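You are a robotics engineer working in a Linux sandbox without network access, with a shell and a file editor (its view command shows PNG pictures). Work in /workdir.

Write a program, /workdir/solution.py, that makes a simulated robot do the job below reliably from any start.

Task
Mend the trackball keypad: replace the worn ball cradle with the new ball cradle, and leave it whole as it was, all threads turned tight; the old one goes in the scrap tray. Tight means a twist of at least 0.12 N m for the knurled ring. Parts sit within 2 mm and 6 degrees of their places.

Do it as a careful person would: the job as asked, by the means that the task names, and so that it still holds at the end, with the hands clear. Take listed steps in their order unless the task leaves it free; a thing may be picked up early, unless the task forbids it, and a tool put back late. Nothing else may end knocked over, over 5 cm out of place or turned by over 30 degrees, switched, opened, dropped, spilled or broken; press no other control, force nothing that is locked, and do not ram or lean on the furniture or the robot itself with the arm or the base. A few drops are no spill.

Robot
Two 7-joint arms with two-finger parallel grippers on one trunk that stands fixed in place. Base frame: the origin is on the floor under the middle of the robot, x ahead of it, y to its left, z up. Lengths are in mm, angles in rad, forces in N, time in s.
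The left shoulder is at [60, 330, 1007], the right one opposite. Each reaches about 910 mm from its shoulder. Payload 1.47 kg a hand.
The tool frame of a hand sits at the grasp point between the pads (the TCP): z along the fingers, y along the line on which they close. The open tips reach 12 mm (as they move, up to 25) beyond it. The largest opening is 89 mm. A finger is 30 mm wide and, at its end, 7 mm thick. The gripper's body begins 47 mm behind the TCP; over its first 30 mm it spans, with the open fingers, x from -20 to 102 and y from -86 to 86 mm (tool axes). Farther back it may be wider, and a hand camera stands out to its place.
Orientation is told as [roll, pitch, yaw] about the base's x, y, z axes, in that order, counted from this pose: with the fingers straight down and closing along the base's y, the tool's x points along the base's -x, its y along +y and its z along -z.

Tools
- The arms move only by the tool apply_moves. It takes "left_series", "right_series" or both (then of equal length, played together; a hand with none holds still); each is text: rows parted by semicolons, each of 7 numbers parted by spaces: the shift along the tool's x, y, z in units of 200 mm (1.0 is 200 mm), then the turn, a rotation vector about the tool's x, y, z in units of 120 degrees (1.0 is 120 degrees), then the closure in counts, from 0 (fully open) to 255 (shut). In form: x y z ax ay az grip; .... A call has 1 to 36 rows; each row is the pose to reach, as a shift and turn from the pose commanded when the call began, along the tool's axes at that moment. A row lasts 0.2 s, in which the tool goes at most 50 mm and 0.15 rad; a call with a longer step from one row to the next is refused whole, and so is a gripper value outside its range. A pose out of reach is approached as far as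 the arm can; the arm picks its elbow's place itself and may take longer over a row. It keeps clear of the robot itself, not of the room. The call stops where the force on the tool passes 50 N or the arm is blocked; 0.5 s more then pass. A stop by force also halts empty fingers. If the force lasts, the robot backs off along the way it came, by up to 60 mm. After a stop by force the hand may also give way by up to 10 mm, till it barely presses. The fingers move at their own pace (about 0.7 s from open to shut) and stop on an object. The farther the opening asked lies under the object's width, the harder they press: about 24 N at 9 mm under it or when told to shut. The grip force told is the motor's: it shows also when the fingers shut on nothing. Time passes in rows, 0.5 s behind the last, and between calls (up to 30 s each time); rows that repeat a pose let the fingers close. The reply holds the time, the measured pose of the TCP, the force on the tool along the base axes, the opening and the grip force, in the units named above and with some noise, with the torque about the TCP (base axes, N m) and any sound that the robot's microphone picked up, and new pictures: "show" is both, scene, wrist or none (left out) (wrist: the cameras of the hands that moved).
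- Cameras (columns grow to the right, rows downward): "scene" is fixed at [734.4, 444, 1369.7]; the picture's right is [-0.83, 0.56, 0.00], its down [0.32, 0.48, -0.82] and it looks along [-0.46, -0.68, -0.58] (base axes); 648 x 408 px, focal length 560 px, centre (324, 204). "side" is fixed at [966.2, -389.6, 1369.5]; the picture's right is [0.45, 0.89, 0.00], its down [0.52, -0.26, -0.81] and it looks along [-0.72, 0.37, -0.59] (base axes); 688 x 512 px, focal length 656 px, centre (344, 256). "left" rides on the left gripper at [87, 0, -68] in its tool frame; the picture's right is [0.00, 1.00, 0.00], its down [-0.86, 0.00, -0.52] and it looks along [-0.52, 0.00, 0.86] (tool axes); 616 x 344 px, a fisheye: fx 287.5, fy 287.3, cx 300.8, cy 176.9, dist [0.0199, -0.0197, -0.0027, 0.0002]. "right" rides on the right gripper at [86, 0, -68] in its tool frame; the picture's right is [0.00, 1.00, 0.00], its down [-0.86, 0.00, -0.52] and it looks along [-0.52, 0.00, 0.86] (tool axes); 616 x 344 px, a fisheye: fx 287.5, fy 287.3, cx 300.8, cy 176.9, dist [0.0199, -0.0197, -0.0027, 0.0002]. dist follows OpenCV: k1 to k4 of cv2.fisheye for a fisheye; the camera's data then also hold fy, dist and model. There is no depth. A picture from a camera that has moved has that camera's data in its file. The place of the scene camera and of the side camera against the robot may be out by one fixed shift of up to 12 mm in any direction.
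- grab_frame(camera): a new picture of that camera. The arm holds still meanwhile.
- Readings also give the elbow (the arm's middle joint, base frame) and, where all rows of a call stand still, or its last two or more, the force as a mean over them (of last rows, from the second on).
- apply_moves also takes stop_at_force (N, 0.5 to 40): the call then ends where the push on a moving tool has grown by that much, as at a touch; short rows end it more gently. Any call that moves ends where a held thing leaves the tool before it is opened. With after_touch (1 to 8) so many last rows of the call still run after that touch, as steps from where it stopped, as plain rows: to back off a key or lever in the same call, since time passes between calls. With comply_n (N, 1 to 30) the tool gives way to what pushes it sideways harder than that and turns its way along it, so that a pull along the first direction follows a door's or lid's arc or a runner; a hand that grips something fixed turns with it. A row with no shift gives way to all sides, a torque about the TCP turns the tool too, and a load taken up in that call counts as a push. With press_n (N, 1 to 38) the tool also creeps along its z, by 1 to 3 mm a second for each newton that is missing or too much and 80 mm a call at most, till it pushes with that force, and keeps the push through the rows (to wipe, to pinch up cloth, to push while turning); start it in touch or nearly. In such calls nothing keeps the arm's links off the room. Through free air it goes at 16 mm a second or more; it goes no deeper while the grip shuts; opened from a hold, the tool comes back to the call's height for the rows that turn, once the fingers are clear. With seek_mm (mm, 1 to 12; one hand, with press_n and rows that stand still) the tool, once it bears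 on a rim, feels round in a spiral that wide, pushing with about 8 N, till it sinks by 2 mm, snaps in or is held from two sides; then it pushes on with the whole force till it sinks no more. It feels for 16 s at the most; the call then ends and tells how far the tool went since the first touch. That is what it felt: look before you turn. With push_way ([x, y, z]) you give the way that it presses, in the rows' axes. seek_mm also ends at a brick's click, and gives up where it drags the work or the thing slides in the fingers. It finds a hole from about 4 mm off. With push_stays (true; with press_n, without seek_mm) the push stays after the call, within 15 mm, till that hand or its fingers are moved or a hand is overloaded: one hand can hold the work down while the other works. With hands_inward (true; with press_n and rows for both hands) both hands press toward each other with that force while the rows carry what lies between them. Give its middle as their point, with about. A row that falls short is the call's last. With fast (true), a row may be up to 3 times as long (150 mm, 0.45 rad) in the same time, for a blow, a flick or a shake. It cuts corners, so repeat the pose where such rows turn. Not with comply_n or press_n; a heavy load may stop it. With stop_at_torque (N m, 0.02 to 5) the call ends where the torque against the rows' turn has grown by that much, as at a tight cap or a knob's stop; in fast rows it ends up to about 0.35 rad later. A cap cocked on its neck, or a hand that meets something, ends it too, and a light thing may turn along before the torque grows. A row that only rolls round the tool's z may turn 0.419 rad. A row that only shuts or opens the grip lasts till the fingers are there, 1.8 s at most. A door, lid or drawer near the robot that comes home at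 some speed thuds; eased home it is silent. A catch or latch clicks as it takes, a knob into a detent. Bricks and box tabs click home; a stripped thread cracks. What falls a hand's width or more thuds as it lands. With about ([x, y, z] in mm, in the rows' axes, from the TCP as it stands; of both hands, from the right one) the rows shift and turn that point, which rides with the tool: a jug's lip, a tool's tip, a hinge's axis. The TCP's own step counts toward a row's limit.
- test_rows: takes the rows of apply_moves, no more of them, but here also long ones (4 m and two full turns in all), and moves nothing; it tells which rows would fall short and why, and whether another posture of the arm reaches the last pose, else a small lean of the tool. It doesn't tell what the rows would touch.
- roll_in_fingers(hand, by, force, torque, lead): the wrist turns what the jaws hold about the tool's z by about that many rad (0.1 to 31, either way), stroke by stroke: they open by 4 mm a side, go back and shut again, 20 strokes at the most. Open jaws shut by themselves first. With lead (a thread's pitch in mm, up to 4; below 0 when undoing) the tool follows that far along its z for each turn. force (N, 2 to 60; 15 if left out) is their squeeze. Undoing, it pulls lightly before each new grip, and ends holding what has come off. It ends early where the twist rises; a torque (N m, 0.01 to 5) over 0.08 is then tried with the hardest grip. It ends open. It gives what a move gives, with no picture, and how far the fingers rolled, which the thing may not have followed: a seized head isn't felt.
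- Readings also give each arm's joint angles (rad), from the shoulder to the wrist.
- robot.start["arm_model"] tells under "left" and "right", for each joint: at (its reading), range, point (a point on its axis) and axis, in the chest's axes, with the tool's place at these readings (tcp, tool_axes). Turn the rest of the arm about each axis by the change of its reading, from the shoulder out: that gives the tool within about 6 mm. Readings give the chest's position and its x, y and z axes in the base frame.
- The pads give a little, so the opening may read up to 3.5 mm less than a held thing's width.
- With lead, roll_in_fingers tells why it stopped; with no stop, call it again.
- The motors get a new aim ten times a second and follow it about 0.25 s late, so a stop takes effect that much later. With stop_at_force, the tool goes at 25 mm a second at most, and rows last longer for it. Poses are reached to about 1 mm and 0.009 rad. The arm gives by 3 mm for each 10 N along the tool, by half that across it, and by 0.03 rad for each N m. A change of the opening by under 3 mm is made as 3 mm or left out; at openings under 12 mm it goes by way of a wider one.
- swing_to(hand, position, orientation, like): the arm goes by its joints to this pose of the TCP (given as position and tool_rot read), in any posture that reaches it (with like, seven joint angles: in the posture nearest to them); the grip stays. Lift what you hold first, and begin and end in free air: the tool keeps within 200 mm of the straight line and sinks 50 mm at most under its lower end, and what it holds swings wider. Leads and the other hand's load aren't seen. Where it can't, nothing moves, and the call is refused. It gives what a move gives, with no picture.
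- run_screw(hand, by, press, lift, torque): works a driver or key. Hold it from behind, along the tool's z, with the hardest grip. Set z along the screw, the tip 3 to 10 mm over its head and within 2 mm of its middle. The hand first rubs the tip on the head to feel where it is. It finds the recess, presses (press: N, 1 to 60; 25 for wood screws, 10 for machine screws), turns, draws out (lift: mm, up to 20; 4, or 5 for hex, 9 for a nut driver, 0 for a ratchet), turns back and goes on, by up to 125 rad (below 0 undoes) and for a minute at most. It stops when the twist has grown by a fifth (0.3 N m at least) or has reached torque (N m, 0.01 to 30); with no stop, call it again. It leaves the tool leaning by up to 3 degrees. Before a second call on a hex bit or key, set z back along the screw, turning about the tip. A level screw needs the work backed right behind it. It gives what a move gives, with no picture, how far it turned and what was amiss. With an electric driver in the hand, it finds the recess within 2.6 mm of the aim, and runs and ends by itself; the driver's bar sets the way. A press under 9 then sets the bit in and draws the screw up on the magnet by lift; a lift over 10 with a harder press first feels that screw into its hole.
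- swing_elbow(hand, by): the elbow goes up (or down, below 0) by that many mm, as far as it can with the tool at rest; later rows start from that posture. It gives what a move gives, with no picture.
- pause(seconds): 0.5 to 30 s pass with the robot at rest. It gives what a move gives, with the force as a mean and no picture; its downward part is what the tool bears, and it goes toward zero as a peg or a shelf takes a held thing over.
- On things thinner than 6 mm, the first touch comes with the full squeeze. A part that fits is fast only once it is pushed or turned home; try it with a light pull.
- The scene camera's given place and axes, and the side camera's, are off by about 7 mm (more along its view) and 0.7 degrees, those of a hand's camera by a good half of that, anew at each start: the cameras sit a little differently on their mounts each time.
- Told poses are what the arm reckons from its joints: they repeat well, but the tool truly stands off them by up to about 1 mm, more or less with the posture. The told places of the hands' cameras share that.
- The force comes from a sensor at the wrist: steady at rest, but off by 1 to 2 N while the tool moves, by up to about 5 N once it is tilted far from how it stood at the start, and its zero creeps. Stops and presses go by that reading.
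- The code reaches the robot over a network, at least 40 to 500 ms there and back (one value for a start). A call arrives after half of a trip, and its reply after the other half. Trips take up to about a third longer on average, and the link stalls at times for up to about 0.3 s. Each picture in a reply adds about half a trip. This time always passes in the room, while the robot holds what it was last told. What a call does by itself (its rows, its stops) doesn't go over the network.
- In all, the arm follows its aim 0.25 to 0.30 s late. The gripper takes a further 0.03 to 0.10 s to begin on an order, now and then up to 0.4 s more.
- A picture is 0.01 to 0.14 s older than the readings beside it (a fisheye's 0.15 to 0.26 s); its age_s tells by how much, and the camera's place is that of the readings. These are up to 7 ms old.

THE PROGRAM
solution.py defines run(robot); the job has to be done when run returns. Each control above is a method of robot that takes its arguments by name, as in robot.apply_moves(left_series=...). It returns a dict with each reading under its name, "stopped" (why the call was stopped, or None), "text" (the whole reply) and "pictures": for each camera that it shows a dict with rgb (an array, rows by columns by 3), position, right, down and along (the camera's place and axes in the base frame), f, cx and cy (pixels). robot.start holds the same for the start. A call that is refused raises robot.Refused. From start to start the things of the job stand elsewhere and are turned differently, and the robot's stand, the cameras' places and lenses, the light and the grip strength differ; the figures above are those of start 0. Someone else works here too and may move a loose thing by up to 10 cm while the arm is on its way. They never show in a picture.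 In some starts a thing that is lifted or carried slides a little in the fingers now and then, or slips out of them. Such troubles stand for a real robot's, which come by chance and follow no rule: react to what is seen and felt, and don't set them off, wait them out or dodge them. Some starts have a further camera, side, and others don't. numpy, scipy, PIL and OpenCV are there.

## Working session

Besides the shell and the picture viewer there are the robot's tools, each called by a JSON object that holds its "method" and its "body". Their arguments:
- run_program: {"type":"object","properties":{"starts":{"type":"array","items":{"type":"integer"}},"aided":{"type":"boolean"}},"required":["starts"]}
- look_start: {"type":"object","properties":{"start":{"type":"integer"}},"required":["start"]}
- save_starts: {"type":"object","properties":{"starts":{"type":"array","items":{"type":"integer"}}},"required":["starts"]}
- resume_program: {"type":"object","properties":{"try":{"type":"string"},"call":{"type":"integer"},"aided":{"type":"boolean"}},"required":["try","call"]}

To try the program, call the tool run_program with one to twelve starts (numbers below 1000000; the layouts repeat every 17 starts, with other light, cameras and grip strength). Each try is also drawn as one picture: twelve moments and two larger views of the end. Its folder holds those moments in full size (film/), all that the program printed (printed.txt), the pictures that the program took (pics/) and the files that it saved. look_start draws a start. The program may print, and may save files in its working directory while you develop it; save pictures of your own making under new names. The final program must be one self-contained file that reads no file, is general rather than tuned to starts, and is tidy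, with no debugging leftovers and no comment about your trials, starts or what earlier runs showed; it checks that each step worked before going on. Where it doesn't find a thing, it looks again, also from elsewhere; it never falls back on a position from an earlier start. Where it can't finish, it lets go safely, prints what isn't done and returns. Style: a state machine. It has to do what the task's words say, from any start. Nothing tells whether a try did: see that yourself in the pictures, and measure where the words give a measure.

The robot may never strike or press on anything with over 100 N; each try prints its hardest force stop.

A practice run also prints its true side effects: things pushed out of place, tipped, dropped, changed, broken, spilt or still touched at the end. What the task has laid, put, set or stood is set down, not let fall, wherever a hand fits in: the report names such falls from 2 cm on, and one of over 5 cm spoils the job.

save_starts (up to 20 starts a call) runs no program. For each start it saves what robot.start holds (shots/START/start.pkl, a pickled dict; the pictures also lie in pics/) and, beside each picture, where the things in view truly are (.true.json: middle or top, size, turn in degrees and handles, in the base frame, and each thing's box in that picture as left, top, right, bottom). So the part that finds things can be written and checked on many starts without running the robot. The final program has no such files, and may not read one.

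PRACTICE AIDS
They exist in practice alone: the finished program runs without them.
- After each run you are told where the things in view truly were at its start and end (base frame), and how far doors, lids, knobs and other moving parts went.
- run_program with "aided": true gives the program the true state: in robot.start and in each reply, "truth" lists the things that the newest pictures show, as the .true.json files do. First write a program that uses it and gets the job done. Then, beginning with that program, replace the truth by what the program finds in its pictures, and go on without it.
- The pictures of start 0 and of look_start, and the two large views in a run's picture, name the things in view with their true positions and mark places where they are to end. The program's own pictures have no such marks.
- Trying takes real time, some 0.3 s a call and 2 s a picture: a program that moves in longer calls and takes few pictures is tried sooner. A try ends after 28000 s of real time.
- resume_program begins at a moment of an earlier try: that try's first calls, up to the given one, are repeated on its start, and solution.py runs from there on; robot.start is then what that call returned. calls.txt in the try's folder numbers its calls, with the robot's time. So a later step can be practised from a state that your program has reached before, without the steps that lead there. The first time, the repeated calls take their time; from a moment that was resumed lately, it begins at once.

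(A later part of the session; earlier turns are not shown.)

```bash
cd /workdir && cat build.sh && wc -l src/*.py && cat src/4_job.py
```

```text
#!/bin/bash
cd /workdir
cat src/1_model.py src/2_vision.py src/3_arm.py src/4_job.py > sol.py
if [ "$1" = final ]; then cp sol.py solution.py; else
(cat sol.py; echo "_DEVWRAP='find_part find_plate fit_stack calibrate bearing_angle free_spot choose_grip choose_rescue find_stray hold'.split()"; cat src/dev.py; [ -n "$1" ] && cat "$1") > solution.py; fi
python3 -m py_compile solution.py
  160 src/1_model.py
  309 src/2_vision.py
  235 src/3_arm.py
  845 src/4_job.py
   67 src/dev.py
 1616 total
# ---------------------------------------------------------------------------------------------
# The job
# ---------------------------------------------------------------------------------------------

ASIDE, NECK = "a free spot on the bench", "the keypad's neck"
MENDED = (NEW_CRADLE, BALL, COLLAR, RING)
TRIES = 12                  # for each step

# Heights over the bench
CARRY = 42.0                # of a carried part's foot, at the least
TRAVEL = 76.0               # of empty fingertips
OVERVIEW = 210.0
PARKED = 300.0

# A honeycomb of offsets from the aim, some of which are tried when a part catches on a rim
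PROBES = [0.8 * np.array([i + j / 2, 0.87 * j, 0]) for i, j in product(range(-3, 4), repeat=2)]
PROBES_TRIED = 20

# Leans of the hand as it takes and as it sets down a part that is to be turned onto its next face
TURN_OVER = np.radians([25, -62])

MAP_STEP = 4.0
MAP = grid((600, 0), 700, MAP_STEP)[:, 80:-90]      # the places on the map of the bare bench


class Repair:
    """The state machine. Each state is a method that returns the next one."""

    def __init__(self, robot):
        self.robot = robot
        self.arms = [Arm(robot, "right"), Arm(robot, "left")]
        self.surveyed = self.scrapped = self.tight = False
        self.failures, self.fewest_left = 0, np.inf
        # What is known of the bench
        self.bench = BENCH_GUESS
        self.bare = np.zeros(MAP.shape[:2], bool)
        self.plates = {}                                # plate: (x, y, yaw)
        self.loose = {}                                 # part: where its foot was last known
        self.strays = {}                                # part: round where it has got away
        self.neck = None                                # the neck's axis, at the bench's height
        self.stack = [WORN_CRADLE, BALL, COLLAR, RING]  # what is on the neck
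        self.ring_height = RING_TIGHT
        # The carry under way
        self.part = self.goal = self.place_yaw = self.lean = None
        self.hand_over = False                          # whether it's set aside for the other arm
        self.tried_yaws = []                            # at which the fingers haven't got at the part

    def run(self):
        state = self.survey
        while state:
            try:
                state = state()
            except (Trouble, self.robot.Refused, ValueError, cv2.error) as trouble:
                print(f"{state.__name__}: {trouble}")
                self.failures += 1
                if state == self.give_up:
                    return
                state = self.recover if self.failures <= TRIES + 2 else self.give_up

    # States

    def survey(self):
        """Find all that the job needs, and feel the height of the bench."""
        for arm in self.arms:
            self.park(arm)
        for plate in (KEYPAD, SCRAP_TRAY, PARTS_DISH):
            self.search_plate(plate)
        self.search_part(NEW_CRADLE)
        self.switch_to(self.best_arm(self.neck))
        arm = self.arm
        spot = self.find_room(self.neck, [arm])
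        arm.opening = 48.0
        self.travel(spot + TRAVEL * UP, attitude(arm.yaw_at(spot)))
        if arm.move(spot + 10 * UP, step=5, stop_at_force=3):
            arm.move(arm.aim + 4 * UP)
        if not arm.feel(-50):
            raise Trouble("the bench wasn't felt")
        self.bench = self.neck[2] = arm.point[2] - tip_excess(arm.width)
        self.surveyed = True
        return self.plan

    def plan(self):
        """Choose what comes next."""
        steps = self.steps_left()
        if len(steps) < self.fewest_left and not self.strays:
            self.failures, self.fewest_left = 0, len(steps)
        if self.failures >= TRIES:
            return self.give_up
        if not self.surveyed:
            return self.survey
        self.hand_over = False
        if self.strays:
            self.part = list(self.strays)[-1]
            return self.rescue
        if not steps:
            return self.inspect if self.tight else self.tighten
        self.part, self.goal = steps[0]
        return self.unscrew if self.part is RING and RING in self.stack else self.fetch

    def unscrew(self):
        """Undo the ring stroke by stroke, till a light pull shows that it is free, and lift it off.
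        It may also stall at the very end of its thread, where only the pull frees it."""
        self.use(self.best_arm(self.neck))
        self.overview(self.neck)
        low, high = self.take_ring_station()
        self.part, self.goal = RING, ASIDE
        to_go = (RING.seat - self.ring_height) * 2 * np.pi / THREAD_PITCH + 1.5
        firm = self.ring_is_down()
        while to_go > -16:
            unloaded = self.regrip_ring(low)[0]
            if firm:
                stalled = self.stroke(low, low + 0.4, turn_step=0.04, stop_at_torque=0.45)
            else:
                stalled = self.stroke(low, high, stop_at_torque=0.15)
                to_go -= high - low
            if (stalled or to_go < 0) and self.pull_ring(unloaded):
                self.lift_off(RING.entry - 2)
                return self.set_down
            if stalled and firm:
                raise Trouble("the ring doesn't come loose")
            firm = stalled
        raise Trouble("the ring doesn't come off")

    def fetch(self):
        """Look at the part and at where it is to go, then take it."""
        part = self.part
        source = self.neck if part in self.stack else self.loose[part]
        target = source if self.goal is ASIDE else self.neck if self.goal is NECK else self.plates[self.goal]
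        arm = self.best_arm(source, target)
        if arm is None:
            arm, target, self.goal, self.hand_over = self.best_arm(source), source, ASIDE, True
        self.use(arm)
        if self.goal is ASIDE:
            self.overview(source)
        foot, view = self.sight_part(part)
        swing, place_swing, self.lean = self.choose_grip(part, foot, view, target)
        self.place_yaw = arm.yaw_at(target, place_swing)
        if self.goal is NECK:
            self.sight_neck(place_swing)
        if self.goal is NECK or swing != SWING[0]:
            planned, foot = foot, self.sight_part(part, swing)[0]
            if gap(foot, planned) > 8 or gap(self.neck, target) > 8 and self.goal is NECK:
                raise Trouble("a thing has been moved")
        self.grasp(part, foot, arm.yaw_at(foot, swing))
        return self.insert if self.goal is NECK else self.set_down

    def set_down(self):
        """Carry the held part to a free spot or to its tray, and set it down by touch."""
        arm, part = self.arm, self.arm.part
        if self.goal is ASIDE:
            target = self.find_room(arm.foot, self.arms if self.hand_over else [arm], self.lean < 0)
            self.bare[gap(MAP, target) < 25] = False
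            self.place_yaw = arm.side * np.pi / 2 if part in self.strays else arm.yaw_at(target)
            view = self.carry(target)
        else:
            target, view = self.carry_to_tray(self.goal)
        if part not in self.strays and arm.sight_in_hand(view):
            arm.mount[0] -= 0.7 * arm.foot_in_hand[1]       # the part truly is midway between the fingers
        self.lower(target)
        if part in self.strays:
            self.doubt(part, target)
            return self.plan
        return self.verify

    def insert(self):
        """Carry the held part to the neck and feel it into its seat."""
        arm, part = self.arm, self.arm.part
        seat = self.neck + part.seat * UP
        view = self.carry(seat)
        if not view.shows_neck(self.neck):
            raise Trouble("the keypad has been moved")
        if not arm.sight_in_hand(view) and self.failures < TRIES / 2:
            raise Trouble(f"the {part.name} has slid in the fingers")
        hand, height = seat - arm.aim_axes @ arm.foot_in_hand, part.entry + 2
        if arm.move([at_height(hand, arm.aim[2]), hand + height * UP], step=3, stop_at_force=3):
            raise Trouble(f"the {part.name} met something over its seat")
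        probes, deepest, hint = list(PROBES), np.inf, np.zeros(3)
        for _ in range(PROBES_TRIED):
            probes.sort(key=lambda probe: gap(probe, hint))
            arm.move(hand + probes[0] + height * UP, step=1)
            if not arm.feel(-height - 3):
                raise Trouble(f"the seat of the {part.name} wasn't felt")
            left = arm.foot[2] - seat[2]
            if left < 1.6:
                arm.release()
                self.stack.append(part)
                return self.verify
            if left < deepest - 0.3:        # the rim's chamfer draws the part toward the seat's middle
                deepest, hint = left, arm.point - hand
            if left > height - 3.5:
                probes.pop(0)
            height = left + 2
            arm.move(arm.aim + 2 * UP, step=1)
        raise Trouble(f"the {part.name} doesn't go into its seat")

    def verify(self):
        """See that the part has ended where it was put."""
        part = self.part
        if self.goal is NECK:
            seat = self.neck + part.seat * UP
            self.rise(self.arm)
            foot, sharpness = fit_upright(self.arm.look(), part.shown, seat, 6)
            if sharpness < 1.2 or gap(foot, seat) > 3.2:
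                self.doubt(part, seat)
                raise Trouble(f"the {part.name} doesn't sit right")
        else:
            foot, view = self.sight_part(part)
            if self.goal is not ASIDE and not self.is_in(self.goal, foot, view):
                raise Trouble(f"the {part.name} isn't in the {self.goal.name}")
            self.scrapped |= self.goal is SCRAP_TRAY
        return self.plan

    def rescue(self):
        """Find out how a stray part lies. Unless it sits or stands well, take it up to put it right."""
        part = self.part
        middle, axis, view = self.examine(part)
        foot, tilt = middle - axis * part.height / 2, np.degrees(np.arccos(axis[2]))
        if tilt < 7 and self.is_seated(part, foot):
            self.stack.append(part)
        elif tilt < 7 and self.stands_free(part, foot, view):
            self.loose[part] = at_height(foot, self.support(foot[None])[0])
        else:
            self.failures += 1
            arm, point, yaw, self.lean = self.choose_rescue(part, middle, axis, view)
            self.switch_to(arm)
            hemmed_in = point[2] + 3 > foot[2] + part.height or len(self.tried_yaws) >= 2
            if hemmed_in and tilt < 10 and foot[2] < self.bench + 8 and part is not BALL:
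                self.drag(part, foot, view)
                return self.plan
            self.reach_down(part, point, yaw)
            arm.squeeze(part, leeway=8)
            arm.hold(part, foot, axis)
            self.lift_off(25)
            self.hand_over = arm is not self.arms[0]
            self.lean = max(np.radians(40 - tilt), TURN_OVER[1]) if tilt > 48 and not self.hand_over else 0.0
            return self.put_away
        del self.strays[part]
        return self.plan

    def put_away(self):
        """Choose where a part can wait that is in the hand out of turn."""
        arm, dish = self.arm, at_height(self.plates[PARTS_DISH], self.bench + TRAVEL)
        self.goal, lean = self.refuge(arm.part), arm.lean_for((dish, arm.yaw_at(dish)))
        if self.goal is PARTS_DISH and lean is None:
            self.goal, self.hand_over = ASIDE, True
        elif self.goal is PARTS_DISH:
            self.place_yaw, self.lean = arm.yaw_at(dish), lean
        return self.set_down

    def tighten(self):
        """Run the ring down its thread, then creep on till the wrist reads the twist aimed at."""
        self.use(self.best_arm(self.neck))
        low, high = self.take_ring_station()
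        arm = self.arm
        for _ in range(round(24 / (high - low))):
            self.regrip_ring(high)
            if self.stroke(high, low, turn_step=0.1, stop_at_torque=0.1):
                break
        else:
            raise Trouble("the ring doesn't get tight")
        rest, twists = self.regrip_ring(high)[1], [0.0]
        for yaw in np.arange(high - 0.03, max(high - 0.8, low), -0.03):
            arm.move(arm.aim, attitude(yaw, self.lean))
            twists.append(arm.twist - rest)
            if np.mean(twists[-3:]) >= AIM_TWIST or twists[-1] > 1.5 * AIM_TWIST:
                break
        arm.release()
        if twists[-1] < TIGHT_TWIST:
            raise Trouble("the ring doesn't hold its twist")
        self.sight_neck()
        if not self.ring_is_down():
            print("The ring is tight before it is down, so it comes off again.")
            self.failures += 1
            return self.unscrew
        print(f"The ring is tight at {twists[-1]:.2f} N m.")
        self.tight, self.failures = True, 0
        return self.plan

    def inspect(self):
        """See that the worn cradle is still in the scrap tray, and take the hands away."""
        self.part = WORN_CRADLE
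        self.use(self.best_arm(self.loose[WORN_CRADLE]))
        if not self.is_in(SCRAP_TRAY, *self.sight_part(WORN_CRADLE)):
            self.scrapped = False
            raise Trouble("the worn cradle has left the scrap tray")
        self.park(self.arm)
        print("The keypad is mended, and the worn cradle is in the scrap tray.")
        return None

    def recover(self):
        """Get back to an empty, raised hand. A held part is laid aside, to be taken afresh."""
        arm, part = self.arm, self.part
        if arm.part and arm.part not in self.stack:
            self.lean = np.clip(self.lean, 0, LEANS[-1])
            return self.put_away
        if arm.opening < arm.width - 3:
            arm.release()
        if part and part not in self.stack and (part not in self.loose or self.failures % 3 == 0):
            self.doubt(part, self.loose.get(part, self.strays.get(part, arm.point)))
        self.rise(arm)
        if self.failures % 4 == 0:
            self.park(arm)
        return self.plan

    def give_up(self):
        """Tell what isn't done, let go on whatever is under the hand, and take it away."""
        for part, goal in self.steps_left():
            print(f"Not done: the {part.name} to {getattr(goal, 'name', goal)}.")
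        print("Not done: the last look at the scrap tray." if self.tight else "Not done: tightening the ring.")
        if self.arm.part:
            self.arm.move(at_height(self.arm.aim, self.bench), step=2, stop_at_force=2)
< truncated lines 326-553 >
...round):
        """Overviews of more and more of the bench, starting at a place."""
        for short_by in (70, -20):
            for shift in (0, 150, -150, 320, -320):
                place = np.array([around[0], np.clip(around[1] + shift, -520, 520)])
                if self.arm.side * place[1] < -250 and not self.arm.part:
                    self.switch_to(self.arms[self.arm is self.arms[0]])
                if self.arm.side * place[1] >= -250:
                    yield self.overview(place, short_by)

    def search_plate(self, plate):
        for view in self.sweep(self.plates.get(plate, self.plates.get(KEYPAD, (450, -50)))):
            place = find_plate(view, plate, view.eye + [200, 0, 0], 240, self.bench)
            if self.note_plate(plate, place):
                return
        raise Trouble(f"the {plate.name} isn't to be seen")

    def hide_neck(self, view):
        """The neck looks much like the worn cradle."""
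        view.hide(view.trace(NECK_HULL, self.neck)[0])

    def find_loose(self, view, part, centre, within):
        self.hide_neck(view)
        return find_part(view, part, centre, within, self.support)

    def search_part(self, part):
        for view in self.sweep(self.loose.get(part, self.neck)):
            foot = self.find_loose(view, part, view.eye + [130, 0, 0], 200)
            if foot is not None:
                self.loose[part] = foot
                return
        raise Trouble(f"the {part.name} isn't to be seen")

    def sight_keypad(self, swing=SWING[0]):
        """A close view of the neck, taken again if the keypad isn't where it was."""
        for _ in range(4):
            expected = self.neck
            view = self.close_up(expected, swing=swing)
            if not self.note_plate(KEYPAD, find_plate(view, KEYPAD, self.plates[KEYPAD], 120, self.bench)):
                self.search_plate(KEYPAD)
            elif gap(self.neck, expected) < 20:
                return view
        raise Trouble("the keypad isn't where it was seen")

    def sight_neck(self, swing=SWING[0]):
        """Measure the neck's axis by what stands on it. Returns the view."""
        view = self.sight_keypad(swing)
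        neck, self.ring_height, sharpness = fit_stack(view, self.stack, self.neck)
        ball_gone = BALL in self.stack and view.share([BALL.colour], BALL.faces[1:], neck + BALL.seat * UP)[0] < 0.3
        if sharpness < 1.2 or ball_gone:
            if self.stack and self.failures and not self.arm.part:
                self.doubt(self.stack[-1], self.neck)
            raise Trouble("the neck doesn't look as it should")
        self.plates[KEYPAD][:2] += (neck - self.neck)[:2]
        self.neck = neck
        return view

    def sight_part(self, part, swing=SWING[0]):
        """The part's foot, measured from close over it, and that view."""
        if part in self.stack:
            view = self.sight_neck(swing)
            return self.neck + part.seat * UP, view
        for _ in range(4):
            expected = self.loose[part]
            view = self.close_up(expected, max(expected[2] - self.bench + part.height + 22, 50), swing)
            foot = self.find_loose(view, part, expected, 130)
            if foot is None:
                self.search_part(part)
            else:
                self.loose[part] = foot
                if gap(foot, expected) < 8:
                    return foot, view
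        raise Trouble(f"the {part.name} isn't where it was seen")

    def leads(self, part):
        """Places where a stray part may be: where it got away, then wherever an overview hints at it."""
        tried = [self.strays[part]]
        yield tried[0]
        for view in self.sweep(tried[0]):
            for middle in blobs([view], part, view.eye + [130, 0, 0], 220, self.support, 4):
                near = part is BALL or (gap(middle, self.inward(middle)) < 130 and middle[0] > self.neck[0] - 220)
                fresh = gap(tried[1:] or [[0, 0]], middle).min() > 40
                if near and fresh and fit_pose([view], part, middle)[0] > 0.85 * part.match:
                    tried.append(middle)
                    yield middle

    def examine(self, part):
        """The middle and the axis of a stray part, from views all round it, and one of these."""
        for place in self.leads(part):
            for _ in range(2):
                station = np.clip(self.inward(place), place - [np.inf, 60, 0], place + [np.inf, 60, 0])
                self.use(self.best_arm(station))
                views = [self.close_up(station, 110, swing) for swing in (1.65, 0.95, SWING[0])]
                if part is WORN_CRADLE and not self.is_on_neck(part, views):
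                    for view in views:
                        self.hide_neck(view)
                found = find_stray(views, part, place, 90, self.support)
                if found is None:
                    break
                offset, place = gap(found[0], place), found[0]
                if offset < 45:
                    self.strays[part] = place
                    self.follow_neighbours(views[-1], place)
                    return *found, views[-1]
        self.failures += 3
        raise Trouble(f"the {part.name} isn't to be seen")

    def follow_neighbours(self, view, place):
        """Note where the trays and loose parts round a place are now: a falling one may have pushed them."""
        for tray in (SCRAP_TRAY, PARTS_DISH):
            if gap(self.plates[tray], place) < 110:
                self.note_plate(tray, find_plate(view, tray, self.plates[tray], 40, self.bench))
        for part, foot in self.loose.items():
            seen = self.find_loose(view, part, foot, 40) if gap(foot, place) < 110 else None
            self.loose[part] = foot if seen is None else seen

    def calibrate_camera(self):
        """Find the camera's true mount from views of the neck with the hand turned and shifted."""
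        self.sight_keypad()
        stations = (((0, 0), TRAVEL, SWING[0]), ((0, 0), TRAVEL, 0.9), ((0, 0), TRAVEL, SWING[1]),
                    ((-30, 0), 170, SWING[1]), ((-30, 60), 170, SWING[0]), ((-30, -60), 170, SWING[0]),
                    ((0, 0), TRAVEL + 25, SWING[0]))
        views = [self.close_up(self.neck[:2] + shift, height, swing) for shift, height, swing in stations]
        mount, neck, misfit = calibrate(views, stack_edges(self.stack, self.ring_height), self.neck)
        if misfit > 2.0:
            raise Trouble("the views of the keypad don't agree")
        self.arm.mount, self.arm.calibrated, self.neck = mount, True, neck

    # Handling

    def rise(self, arm):
        if arm.aim[2] < self.bench + TRAVEL - 3:
            arm.move(at_height(arm.aim, self.bench + TRAVEL), step=15)

    def travel(self, point, axes):
        """Take the hand to a pose, up and over what stands on the bench. Outside the job's things
        it keeps its height, and where that is low it goes out slowly and by touch."""
        arm, floor = self.arm, self.bench + TRAVEL
        if gap(arm.aim, point) > 8 or np.abs(axes - arm.aim_axes).max() > 0.1:
            self.rise(arm)
        start = at_height(arm.aim, max(arm.aim[2], min(point[2], floor)))
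        over = at_height(point, max(point[2], min(arm.aim[2], floor)))
        way_in = [start, self.inward(start), self.inward(over)] if gap(start, over) > 20 else [start, over]
        if gap(way_in[-1], over) == 0 or point[2] >= self.bench + OVERVIEW:
            arm.move([*way_in, over, point], axes)
            return
        arm.move(way_in, axes)
        if arm.move([over, point], step=5, stop_at_force=3.5):
            arm.move(way_in[-1], step=10)
            raise Trouble("the hand met something beyond the job's things")

    def park(self, arm):
        self.rise(arm)
        point = np.array([310.0, arm.side * 470.0, self.bench + PARKED])
        over = np.array([min(arm.aim[0] - 60, 420), 0.7 * arm.aim[1] + 0.3 * point[1],
                         max(arm.aim[2], self.bench + OVERVIEW)])
        if gap(arm.aim, point) > 20:
            arm.move([over, point], attitude(arm.yaw_at(point)))
        arm.unwind()

    def grip_point(self, part, foot):
        """Where the hand goes to hold a part, with the fingers' lowest corner clear of its support."""
        return foot + (part.grip + tip_excess(part.held) + 12 * np.sin(self.lean)) * UP

    def reach_down(self, part, point, yaw):
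        """Bring the open fingers down round a part, till the hand is at this point."""
        arm = self.arm
        arm.opening = part.held + 13
        self.tried_yaws.append(yaw)
        self.travel(at_height(point, max(self.tops(point[None])[0] + 10, arm.aim[2])), attitude(yaw, self.lean))
        if arm.move(point, step=4, stop_at_force=3):
            raise Trouble(f"the fingers met something beside the {part.name}")

    def grasp(self, part, foot, yaw):
        self.reach_down(part, self.grip_point(part, foot), yaw)
        self.arm.squeeze(part)
        self.arm.hold(part, foot)
        self.lift_off(part.entry + 2 if part in self.stack else 5)

    def drag(self, part, foot, view):
        """Draw a hemmed-in part to where it has more room, with the shut fingers in its hollow."""
        arm, disc = self.arm, grid((0, 0), part.radius + 20, 4).reshape(-1, 2)
        weights = np.maximum(part.radius + 20 - gap(disc, (0, 0)), 0)

        def tightness(place):
            places = place + disc
            return weights @ (self.tops(places) > foot[2] + 4) + self.clutter(places, view) + gap(place, foot)

        way = at_height(min(grid(foot, 30, 6).reshape(-1, 2), key=tightness) - foot[:2], 0)
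        top, yaw = foot + part.height * UP, arm.yaw_at(foot)
        arm.opening = 0.0
        self.travel(top + 15 * UP, attitude(yaw, arm.lean_for((top, yaw)) or 0.0))
        arm.feel(-20)
        arm.move(arm.aim + UP)
        arm.move(arm.aim + way + 5 * unit(way), step=3, stop_at_force=3)
        self.rise(arm)
        self.strays[part], self.tried_yaws = foot + way, []

    def lift_off(self, by):
        """Draw the held part straight up out of its place, and leave it there if it sticks."""
        arm, part = self.arm, self.arm.part
        if part in self.stack:
            self.stack.remove(part)
        if self.loose.pop(part, None) is not None:
            self.bare[(gap(MAP, arm.foot) < part.radius + 20) & (self.support(MAP) == self.bench)] = True
        self.tried_yaws = []
        if arm.move(arm.aim + by * UP, step=2, stop_at_force=7):
            arm.release()
            raise Trouble(f"the {part.name} sticks")

    def carry_height(self, place):
        """A height for the carried part's foot at which it and the fingers clear all that is known."""
        reach = self.arm.part.radius + 32
        places = grid(place, reach, 4)
        return max(self.bench + CARRY, self.tops(places[gap(places, place) < reach]).max() + 6)

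    def carry(self, target):
        """Carry the held part low over the bench to above a target. Returns the view from there."""
        arm, axes = self.arm, attitude(self.place_yaw, self.lean)
        hang = at_height(arm.hang(axes), min(arm.hang(axes)[2], arm.hang(arm.aim_axes)[2]))
        start = arm.aim + hang
        arm.move(arm.aim + max(self.carry_height(start) - start[2], 0) * UP, step=5)
        line = np.linspace(start, target, int(gap(start, target) / 10) + 2)
        arm.move([at_height(place, self.carry_height(place)) - hang for place in line], axes, step=12)
        return arm.look()

    def carry_to_tray(self, tray):
        """Carry the held part to over a tray's middle, wherever that is now. Returns it and the view."""
        for _ in range(4):
            expected = self.plates[tray]
            view = self.carry(at_height(expected, self.bench))
            if not self.note_plate(tray, find_plate(view, tray, expected, 130, self.bench)):
                self.search_plate(tray)
            elif gap(self.plates[tray], expected) < 15:
                return at_height(self.plates[tray], self.bench + tray.floor), view
        raise Trouble(f"the {tray.name} isn't where it was seen")

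    def lower(self, target):
        """Set the held part down by touch."""
        arm, part = self.arm, self.arm.part
        hand = target - arm.hang(arm.aim_axes)
        arm.move(at_height(hand, arm.aim[2]), step=10)
        touched = arm.move(hand + 6 * UP, step=3, stop_at_force=3) or arm.feel(-16)
        if not touched or arm.point[2] > hand[2] + 11:
            raise Trouble(f"the {part.name} doesn't come down as it should")
        self.loose[part] = at_height(arm.foot, target[2])
        arm.release()

    # Turning the ring

    def take_ring_station(self):
        """Measure the neck and bring the open fingers down round the ring. Returns their span of yaw."""
        arm = self.arm
        self.sight_neck()
        choices = []
        for swing in np.linspace(SWING[1], 0.75, 5):
            span = sorted(arm.yaw_at(self.neck, np.array([SWING[0], swing])))
            lean = arm.lean_for(*[(self.neck + TRAVEL * UP, yaw) for yaw in span])
            if lean is not None:
                choices.append((5 * lean - swing, lean, span))
        if not choices:
            raise Trouble("the ring lies out of reach")
        _, self.lean, span = min(choices)
        self.reach_down(RING, self.grip_point(RING, self.neck + RING.seat * UP), arm.yaw_at(self.neck))
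        return span

    def regrip_ring(self, yaw):
        """Take the ring afresh at this yaw. Returns the upward force and the twist read while open."""
        arm = self.arm
        if arm.opening < RING.held:
            arm.release()
        arm.move(self.grip_point(RING, self.neck + RING.seat * UP), attitude(yaw, self.lean))
        unloaded = arm.force[2], arm.twist
        arm.squeeze(RING)
        self.feel_neck()
        return unloaded

    def stroke(self, first, last, **manner):
        """Turn the gripped ring from one yaw to another, following its thread. Returns whether it stalled."""
        arm = self.arm
        point = at_height(self.neck, arm.aim[2] + (last - first) * THREAD_PITCH / (2 * np.pi))
        stalled = arm.move(point, attitude(last, self.lean), **manner)
        self.feel_neck()
        return stalled

    def pull_ring(self, unloaded):
        """Pull lightly at the gripped ring. Returns whether it came along; if not, it's let go."""
        arm = self.arm
        arm.hold(RING, self.neck + RING.seat * UP)
        if not arm.feel(4, force=3.5) and unloaded - arm.force[2] < 2.2:
            return True
        arm.release()
        return False

    def ring_is_down(self):
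        return self.ring_height <= RING_TIGHT + 1.6

    def feel_neck(self):
        """Correct the neck's place by the shut fingers, which have its axis midway between them."""
        arm = self.arm
        across = at_height(arm.axes[:, 1], 0)
        self.neck = self.neck + across * (across @ (arm.point + GIVE * arm.force - self.neck))


def run(robot):
    Repair(robot).run()
```

```bash
cd /workdir && cat src/3_arm.py && cat src/dev.py && ls ex runs | tail -120
```

```text
# ---------------------------------------------------------------------------------------------
# Moving
# ---------------------------------------------------------------------------------------------

STRAIGHT_DOWN = np.diag([-1.0, 1.0, -1.0])
TIPS = 23.0                 # poses are those of the point between the fingertips, so far past the TCP
TIP_REACH = ([0, 20, 34, 42, 48, 55, 60, 70, 89], [24.4, 25.2, 24.8, 24, 23, 22.1, 21.1, 18.9, 12.3])
FULL_OPENING = 89.0
PAD = 15.0                  # half a finger's width
WRIST_BEHIND, WRIST_ASIDE, WRIST_REACH = 270.0, 76.0, 638.0
GIVE = 0.15                 # mm that the hand gives for each newton across it
LEANS = np.radians([0, 3, 6, 9, 12, 15])
SWING = (0.25, 1.55)        # how far the hand may turn inward from the line shoulder - hand
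ELBOW_UP = [-0.45, -0.6, 0.0, 2.1, 0.0, 1.6, -2.85]     # joints of a parked arm, from which all of SWING is free
FEEL = 0.7                  # mm a row where a touch is expected
MAX_ROWS = 36


def attitude(yaw, lean=0.0):
    """Tool axes with the fingers down, leaning outward about the line on which they close."""
    return Rotation.from_euler("yz", [-lean, yaw]).as_matrix() @ STRAIGHT_DOWN


def turn_between(first, second):
    """The rotation vector from one set of axes to another, in the first one's terms."""
    return Rotation.from_matrix(first.T @ second).as_rotvec()


def tip_excess(width):
    """How far the fingertips reach past the TIPS point at this opening."""
    return np.interp(width, *TIP_REACH) - TIPS


def hand_underside(part):
    """Points, in the tool's axes, of the fingers as they close on a part and of the gripper's body."""
    fingers = [(x, side * (part.radius + y), z) for x in np.linspace(-PAD - 1, PAD + 1, 5) for side in (-1, 1)
               for y, z in ((1, 1), (8, 1), (15, 1), (26, -18))]
    return np.array(fingers + list(product((-22, 40, 104), range(-90, 91, 15), [-66])))


class Arm:
    """One arm with its gripper and its camera."""

    def __init__(self, robot, name):
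        self.robot, self.name, self.reading = robot, name, robot.start
        self.side = 1 if name == "left" else -1
        self.shoulder = np.add(robot.start["chest position"], robot.start["arm_model"][name]["point"][0])
        self.aim, self.aim_axes = self.point, self.axes     # the commanded pose, which rows start from
        self.opening = self.width
        self.mount, self.calibrated = np.zeros(6), False
        self.part = self.foot_in_hand = self.axis_in_hand = None

    # Readings

    def read(self, name):
        return np.array(self.reading[f"{self.name}_{name}"], float)

    @property
    def axes(self):
        return Rotation.from_euler("xyz", self.read("tool_rot")).as_matrix() @ STRAIGHT_DOWN

    @property
    def point(self):
        return self.read("position") + TIPS * self.axes[:, 2]

    @property
    def width(self):
        return float(self.read("gripper_width"))

    @property
    def force(self):
        return self.read("contact_force")

    @property
    def twist(self):
        return self.read("wrist_torque")[2]

    @property
    def foot(self):
        """Where the foot of the held part is."""
        return self.point + self.axes @ self.foot_in_hand

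    def hang(self, axes):
        """From the hand, so turned, to the lowest level of the held part and the fingers, under the part."""
        axis = axes @ self.axis_in_hand
        middle = axes @ self.foot_in_hand + axis * self.part.height / 2
        return at_height(middle, min(middle[2] - half_extent(self.part, axis), -PAD * abs(axes[2, 0])))

    def miss(self, pose):
        """How far the hand is from a pose, with a turn of 0.01 rad counted as a millimetre."""
        return np.linalg.norm(np.r_[self.point - pose[0], 100 * turn_between(pose[1], self.axes)])

    # Reach

    def yaw_at(self, place, swing=SWING[0]):
        return np.arctan2(*(np.asarray(place)[:2] - self.shoulder[:2])[::-1]) + self.side * swing

    def reaches(self, points, axes):
        wrist = points - WRIST_BEHIND * axes[:, 2] - self.shoulder
        along = wrist @ axes[:, 2]
        aside = np.sqrt(np.sum(wrist ** 2, axis=-1) - along ** 2) - WRIST_ASIDE
        return np.hypot(along, aside) <= WRIST_REACH

    def lean_for(self, *poses):
        """The least lean with which the hand gets to all these (point, yaw), or None."""
        for lean in LEANS:
            if all(self.reaches(point, attitude(yaw, lean)) for point, yaw in poses):
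                return lean
        return None

    # Motion

    def move(self, points, axes=None, step=40.0, turn_step=0.13, settle=0, **stops):
        """Go through points while turning to these axes. Returns whether one of the stops ended
        the way. Raises Trouble if the hand is hindered otherwise, or loses what it holds."""
        corners, first_axes = np.vstack([self.aim, points]), self.aim_axes
        way = np.r_[0, np.cumsum(np.linalg.norm(np.diff(corners, axis=0), axis=1) + 1e-6)]
        turn = turn_between(first_axes, first_axes if axes is None else axes)

        def pose_at(share):
            return (np.array([np.interp(share * way[-1], way, line) for line in corners.T]),
                    first_axes @ Rotation.from_rotvec(share * turn).as_matrix())

        count = int(np.ceil(max(way[-1] / step, np.linalg.norm(turn) / turn_step)))
        poses = [pose_at(min(row / count, 1)) for row in range(1, count + settle + 1)]
        stopped = False
        while poses and not stopped:
            stopped = self.play(poses[:MAX_ROWS], stops)
            poses = poses[MAX_ROWS:]
        if stopped:
            self.aim, self.aim_axes = min(map(pose_at, np.linspace(0, 1, 10 * count + 1)), key=self.miss)
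        astray = self.miss((self.aim, self.aim_axes)) > 8
        lost = self.part and (self.width < self.part.held - 5 or "left the tool" in str(self.reading["stopped"]))
        if astray or lost or (way[-1] > 25 and not stopped):
            self.adopt_reading(1.0 if astray or lost else 0.2)
        if lost:
            name, self.part = self.part.name, None
            raise Trouble(f"the {name} slipped out of the fingers")
        if astray or (stopped and not stops):
            raise Trouble(f"the {self.name} hand didn't get to its aim")
        return stopped

    def play(self, poses, stops):
        """One call of rows. Returns whether it was stopped."""
        closure = round(255 * np.clip(1 - self.opening / FULL_OPENING, 0, 1))
        origin, rows = self.aim - TIPS * self.aim_axes[:, 2], []
        for point, axes in poses:
            shift = (point - TIPS * axes[:, 2] - origin) @ self.aim_axes / 200
            turn = turn_between(self.aim_axes, axes) / np.radians(120)
            rows.append(" ".join(f"{value:.5f}" for value in (*shift, *turn)) + f" {closure}")
        self.reading = self.robot.apply_moves(**{f"{self.name}_series": ";".join(rows)}, show="none", **stops)
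        self.aim, self.aim_axes = poses[-1]
        return bool(self.reading["stopped"])

    def adopt_reading(self, share):
        """The commanded pose is only known through the readings: draw it toward them."""
        turn = share * turn_between(self.aim_axes, self.axes)
        self.aim = self.aim + share * (self.point - self.aim)
        self.aim_axes = self.aim_axes @ Rotation.from_rotvec(turn).as_matrix()

    def unwind(self):
        """Bring a parked arm's joints into the posture that keeps them off their ends."""
        if np.abs(self.read("joint angles") - ELBOW_UP).max() > 0.4:
            self.reading = self.robot.swing_to(hand=self.name, position=self.read("position").tolist(),
                                               orientation=self.read("tool_rot").tolist(), like=ELBOW_UP)
            self.adopt_reading(1.0)

    def feel(self, by, force=2.0):
        """Creep up or down. Returns whether the hand met something."""
        return self.move(self.aim + by * UP, step=FEEL, stop_at_force=force)

    def set_opening(self, width):
        self.opening = min(width, FULL_OPENING)
        self.move(self.aim, settle=1)

    def squeeze(self, part, leeway=2.5):
        self.set_opening(part.held - 10)
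        if not -2.5 < self.width - part.held < leeway:
            raise Trouble(f"the fingers didn't find the {part.name}")

    def hold(self, part, foot, axis=UP):
        """Note that the shut fingers hold this part, which they have centred between them."""
        self.part, self.axis_in_hand = part, unit(axis @ self.axes * [1, 0, 1])
        middle = (foot + axis * part.height / 2 - self.point) @ self.axes * [1, 0, 1]
        self.foot_in_hand = middle - self.axis_in_hand * part.height / 2

    def release(self):
        self.part = None
        self.set_opening(self.width + 10)

    # Pictures

    def look(self):
        """A view from where the hand is. Pictures lag behind the readings, so it comes to rest first."""
        self.reading = self.robot.pause(seconds=0.5)
        picture = self.robot.grab_frame(camera=self.name)["pictures"][self.name]
        half, reach = self.width / 2, tip_excess(self.width) + 3
        finger = [(x, y, z) for x in (-18, 18) for y, z in
                  ((half - 3, reach), (half + 11, reach), (half - 3, -40), (half + 32, -36), (95, -75), (0, -95))]
        view = View(picture, self.mount)
        for side in (1, -1):
            view.hide(self.point + (np.array(finger) * [1, side, 1]) @ self.axes.T)
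        if self.part:
            hull = [Arc(self.part.radius + 4, height) for height in (0, self.part.height)]
            view.hide(view.trace(hull, self.foot, self.axes @ self.axis_in_hand)[0])
        return view

    def sight_in_hand(self, view):
        """Measure how the held part sits, as this camera sees it. Returns whether it is as it was taken."""
        part, axes, point = self.part, self.axes, self.point
        middle = self.foot_in_hand + self.axis_in_hand * part.height / 2
        tilts = part is not BALL

        def placed(shifts, pitch):
            axis = Rotation.from_rotvec([0, np.radians(pitch * tilts), 0]).apply(self.axis_in_hand)
            return middle + shifts - axis * part.height / 2, axis

        def score(shifts, pitch):
            feet, axis = placed(shifts, pitch)
            return view.edge_score(part.edges, point + feet @ axes.T, axes @ axis)

        in_pads = grid((0, 0), 10, 1.0).reshape(-1, 2)
        shifts = np.vstack([np.insert(in_pads, 1, across, axis=1) for across in (-1, 0, 1)])
        pitches = np.arange(-25.0, 26, 5) if tilts else [0.0]
        scores = [score(shifts, pitch) * (1 - 0.005 * abs(pitch) - 0.01 * np.linalg.norm(shifts, axis=1))
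                  for pitch in pitches]
        row, column = np.unravel_index(np.argmax(scores), np.shape(scores))
        free, _ = climb(lambda x: score(x[:3], x[3])[0], np.r_[shifts[column], pitches[row]], [0.5, 0.5, 0.5, 1.5])
        # If it hasn't slid, its height in the hand is known, and the rest can be had more exactly.
        level, _ = climb(lambda xy: score(np.r_[xy, 0], 0)[0], np.array([free[0] + free[2], free[1]]), [0.3, 0.3])
        steady = np.linalg.norm(free[:3]) < (3.0 if abs(level[0]) < 1.5 else 1.8) and abs(free[3] * tilts) < 4.5
        self.foot_in_hand, self.axis_in_hand = placed(np.r_[level, 0], 0) if steady else placed(free[:3], free[3])
        return steady




# ---- development wrapper (not part of the final program) ----
import pickle, time as _time, traceback
_F=open('log.txt','w'); _P=[]; _T={}; _S={'state':'','n':0}
def _log(*a): print(*a,file=_F,flush=True)
def _fmt(x):
    if isinstance(x,(Part,Plate)): return x.name
    if isinstance(x,np.ndarray): return str(np.round(x,2).tolist()) if x.size<9 else '..'
    if isinstance(x,(float,np.floating)): return '%.2f'%x
    if isinstance(x,(tuple,list)): return '..' if x and isinstance(x[0],(Arc,View)) else '('+' '.join(map(_fmt,x))+')'
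    if x is None or isinstance(x,(bool,int,str,np.bool_)): return str(x)
    return getattr(x,'__name__','.')
def _wrap(owner,name,state=False):
    f=owner[name] if isinstance(owner,dict) else getattr(owner,name)
    def g(*a,**k):
        if state:
            _S['state']=name; st=a[0].part
            _log('==',name,st.name if st else '',a[0].arm.name,'call',_S['n'],'t',a[0].arm.reading['time'])
        try: r=f(*a,**k)
        except Trouble as e:
            if state: _log('!! TROUBLE',e,'call',_S['n']); 'aim' in str(e) and _log('   TEXT',_S['text'].replace('\n',' | '))
            raise
        if not state: _log('  ',name,' '.join(_fmt(x) for x in a if not isinstance(x,(View,Repair,Arm))),'->',_fmt(r))
        return r
    g.__name__=name
    if isinstance(owner,dict): owner[name]=g
    else: setattr(owner,name,g)
for _n in 'survey rescue unscrew fetch set_down insert verify tighten inspect recover give_up'.split(): _wrap(Repair,_n,True)
for _n in _DEVWRAP: 
    for _o in (Repair,Arm,globals()):
        if (_n in _o if isinstance(_o,dict) else hasattr(_o,_n)): _wrap(_o,_n); break
_fn=Repair.feel_neck
def _feel(self): _fn(self); _log('   neck',_fmt(self.neck))
Repair.feel_neck=_feel
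_sih=Arm.sight_in_hand
def _sight(self,view):
    a=self.foot_in_hand.copy(); r=_sih(self,view); _log('   INHAND',self.part.name,_fmt(self.foot_in_hand-a),'tilt',round(np.degrees(np.arccos(min(1,(self.axes@self.axis_in_hand)[2]))),1),'' if r else 'SLID'); return r
Arm.sight_in_hand=_sight
_av=Arm.look
def _view(self):
    v=_av(self); picture=v.picture
    _P.append(dict(picture,cam=self.name,tag='%s%d'%(_S['state'],_S['n']),mount=self.mount.copy(),clear=np.packbits(v.clear>0),point=self.point,axes=self.axes,part=self.part and self.part.name,foot=self.foot if self.part else None,truth=dict(_T)))
    _log('   pic',len(_P)-1); return v
Arm.look=_view
class _Rec:
    def __init__(s,r): s.r=r; s.start=r.start; s.Refused=r.Refused; s.note(r.start)
    def note(s,r):
        for x in r.get('truth') or []:
            n=x['name']
            if n in('trackball keypad','ball cradle','worn ball cradle','tracking ball','ball collar','knurled ring','scrap tray','parts dish'):
                v=(x['centre'],x['yaw'],x['tilt'])
                if _T.get(n)!=v: _T[n]=v; _log('      TRUE',n,*v)
    def __getattr__(s,n):
        def f(**k):
            r=getattr(s.r,n)(**k); _S['n']+=1; s.note(r)
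            h='left' if 'left_series' in k else 'right'
            if h+'_position' in r and n!='pause':
                _log('      #',_S['n'],h[0],r[h+'_position'],r[h+'_tool_rot'],'F',r[h+'_contact_force'],'Tz',r[h+'_wrist_torque'][2],'w',r[h+'_gripper_width'],'J',np.round(r[h+'_joint angles'],2).tolist(),(r['stopped'] or '').replace('the force on the tool changed by as much as was asked','F').replace(' (right hand)','').replace('; the commanded pose now lies','|').split('|')[0][:200],[l for l in r['text'].split('\n') if 'sound' in l or 'heard' in l] or '')
            _S['text']=r.get('text','')
            return r
        return f
_run=run
def run(robot):
    try: _run(_Rec(robot))
    except Exception: _log(traceback.format_exc()); raise
    finally: pickle.dump(_P,open('pics.pkl','wb'))
e5.py
e6.py
e7.py
flip.py
jam.py
jam2.py
jamA.py
jamC.py
jamh.py
lag.py
lib.py
post.py
shift.py
stop1.py

runs:
002_start0
003_start0
004_start0
005_start0
006_start0
007_start0
008_start0
009_start0
010_start0
011_start0
011_start1
011_start2
011_start4
012_start0
012_start14
012_start4
013_start1
013_start14
013_start15
013_start3
013_start6
013_start9
014_start10
014_start2
014_start5
014_start6
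014_start7
014_start8
015_start11
015_start12
015_start13
015_start16
016_start13
016_start16
017_start13
018_start11
018_start13
018_start16
018_start2
019_start2
020_start13
020_start16
021_start28
021_start30
021_start31
021_start32
021_start33
022_start34
022_start36
022_start38
022_start39
023_start35
023_start37
023_start40
023_start41
023_start42
024_start32
024_start35
025_start37
025_start41
025_start43
025_start44
026_start41
027_start34
027_start36
028_start34
029_start102
029_start103
029_start104
029_start105
029_start106
029_start107
029_start108
029_start109
029_start110
030_start102
030_start107
030_start111
030_start112
030_start113
030_start114
030_start115
030_start116
030_start117
030_start118
031_start52
031_start55
031_start63
032_start59
032_start64
032_start66
033_start200
033_start201
033_start202
033_start203
033_start204
033_start205
033_start206
033_start207
033_start208
034_start201
035_start201
036_start201
037_start201
```

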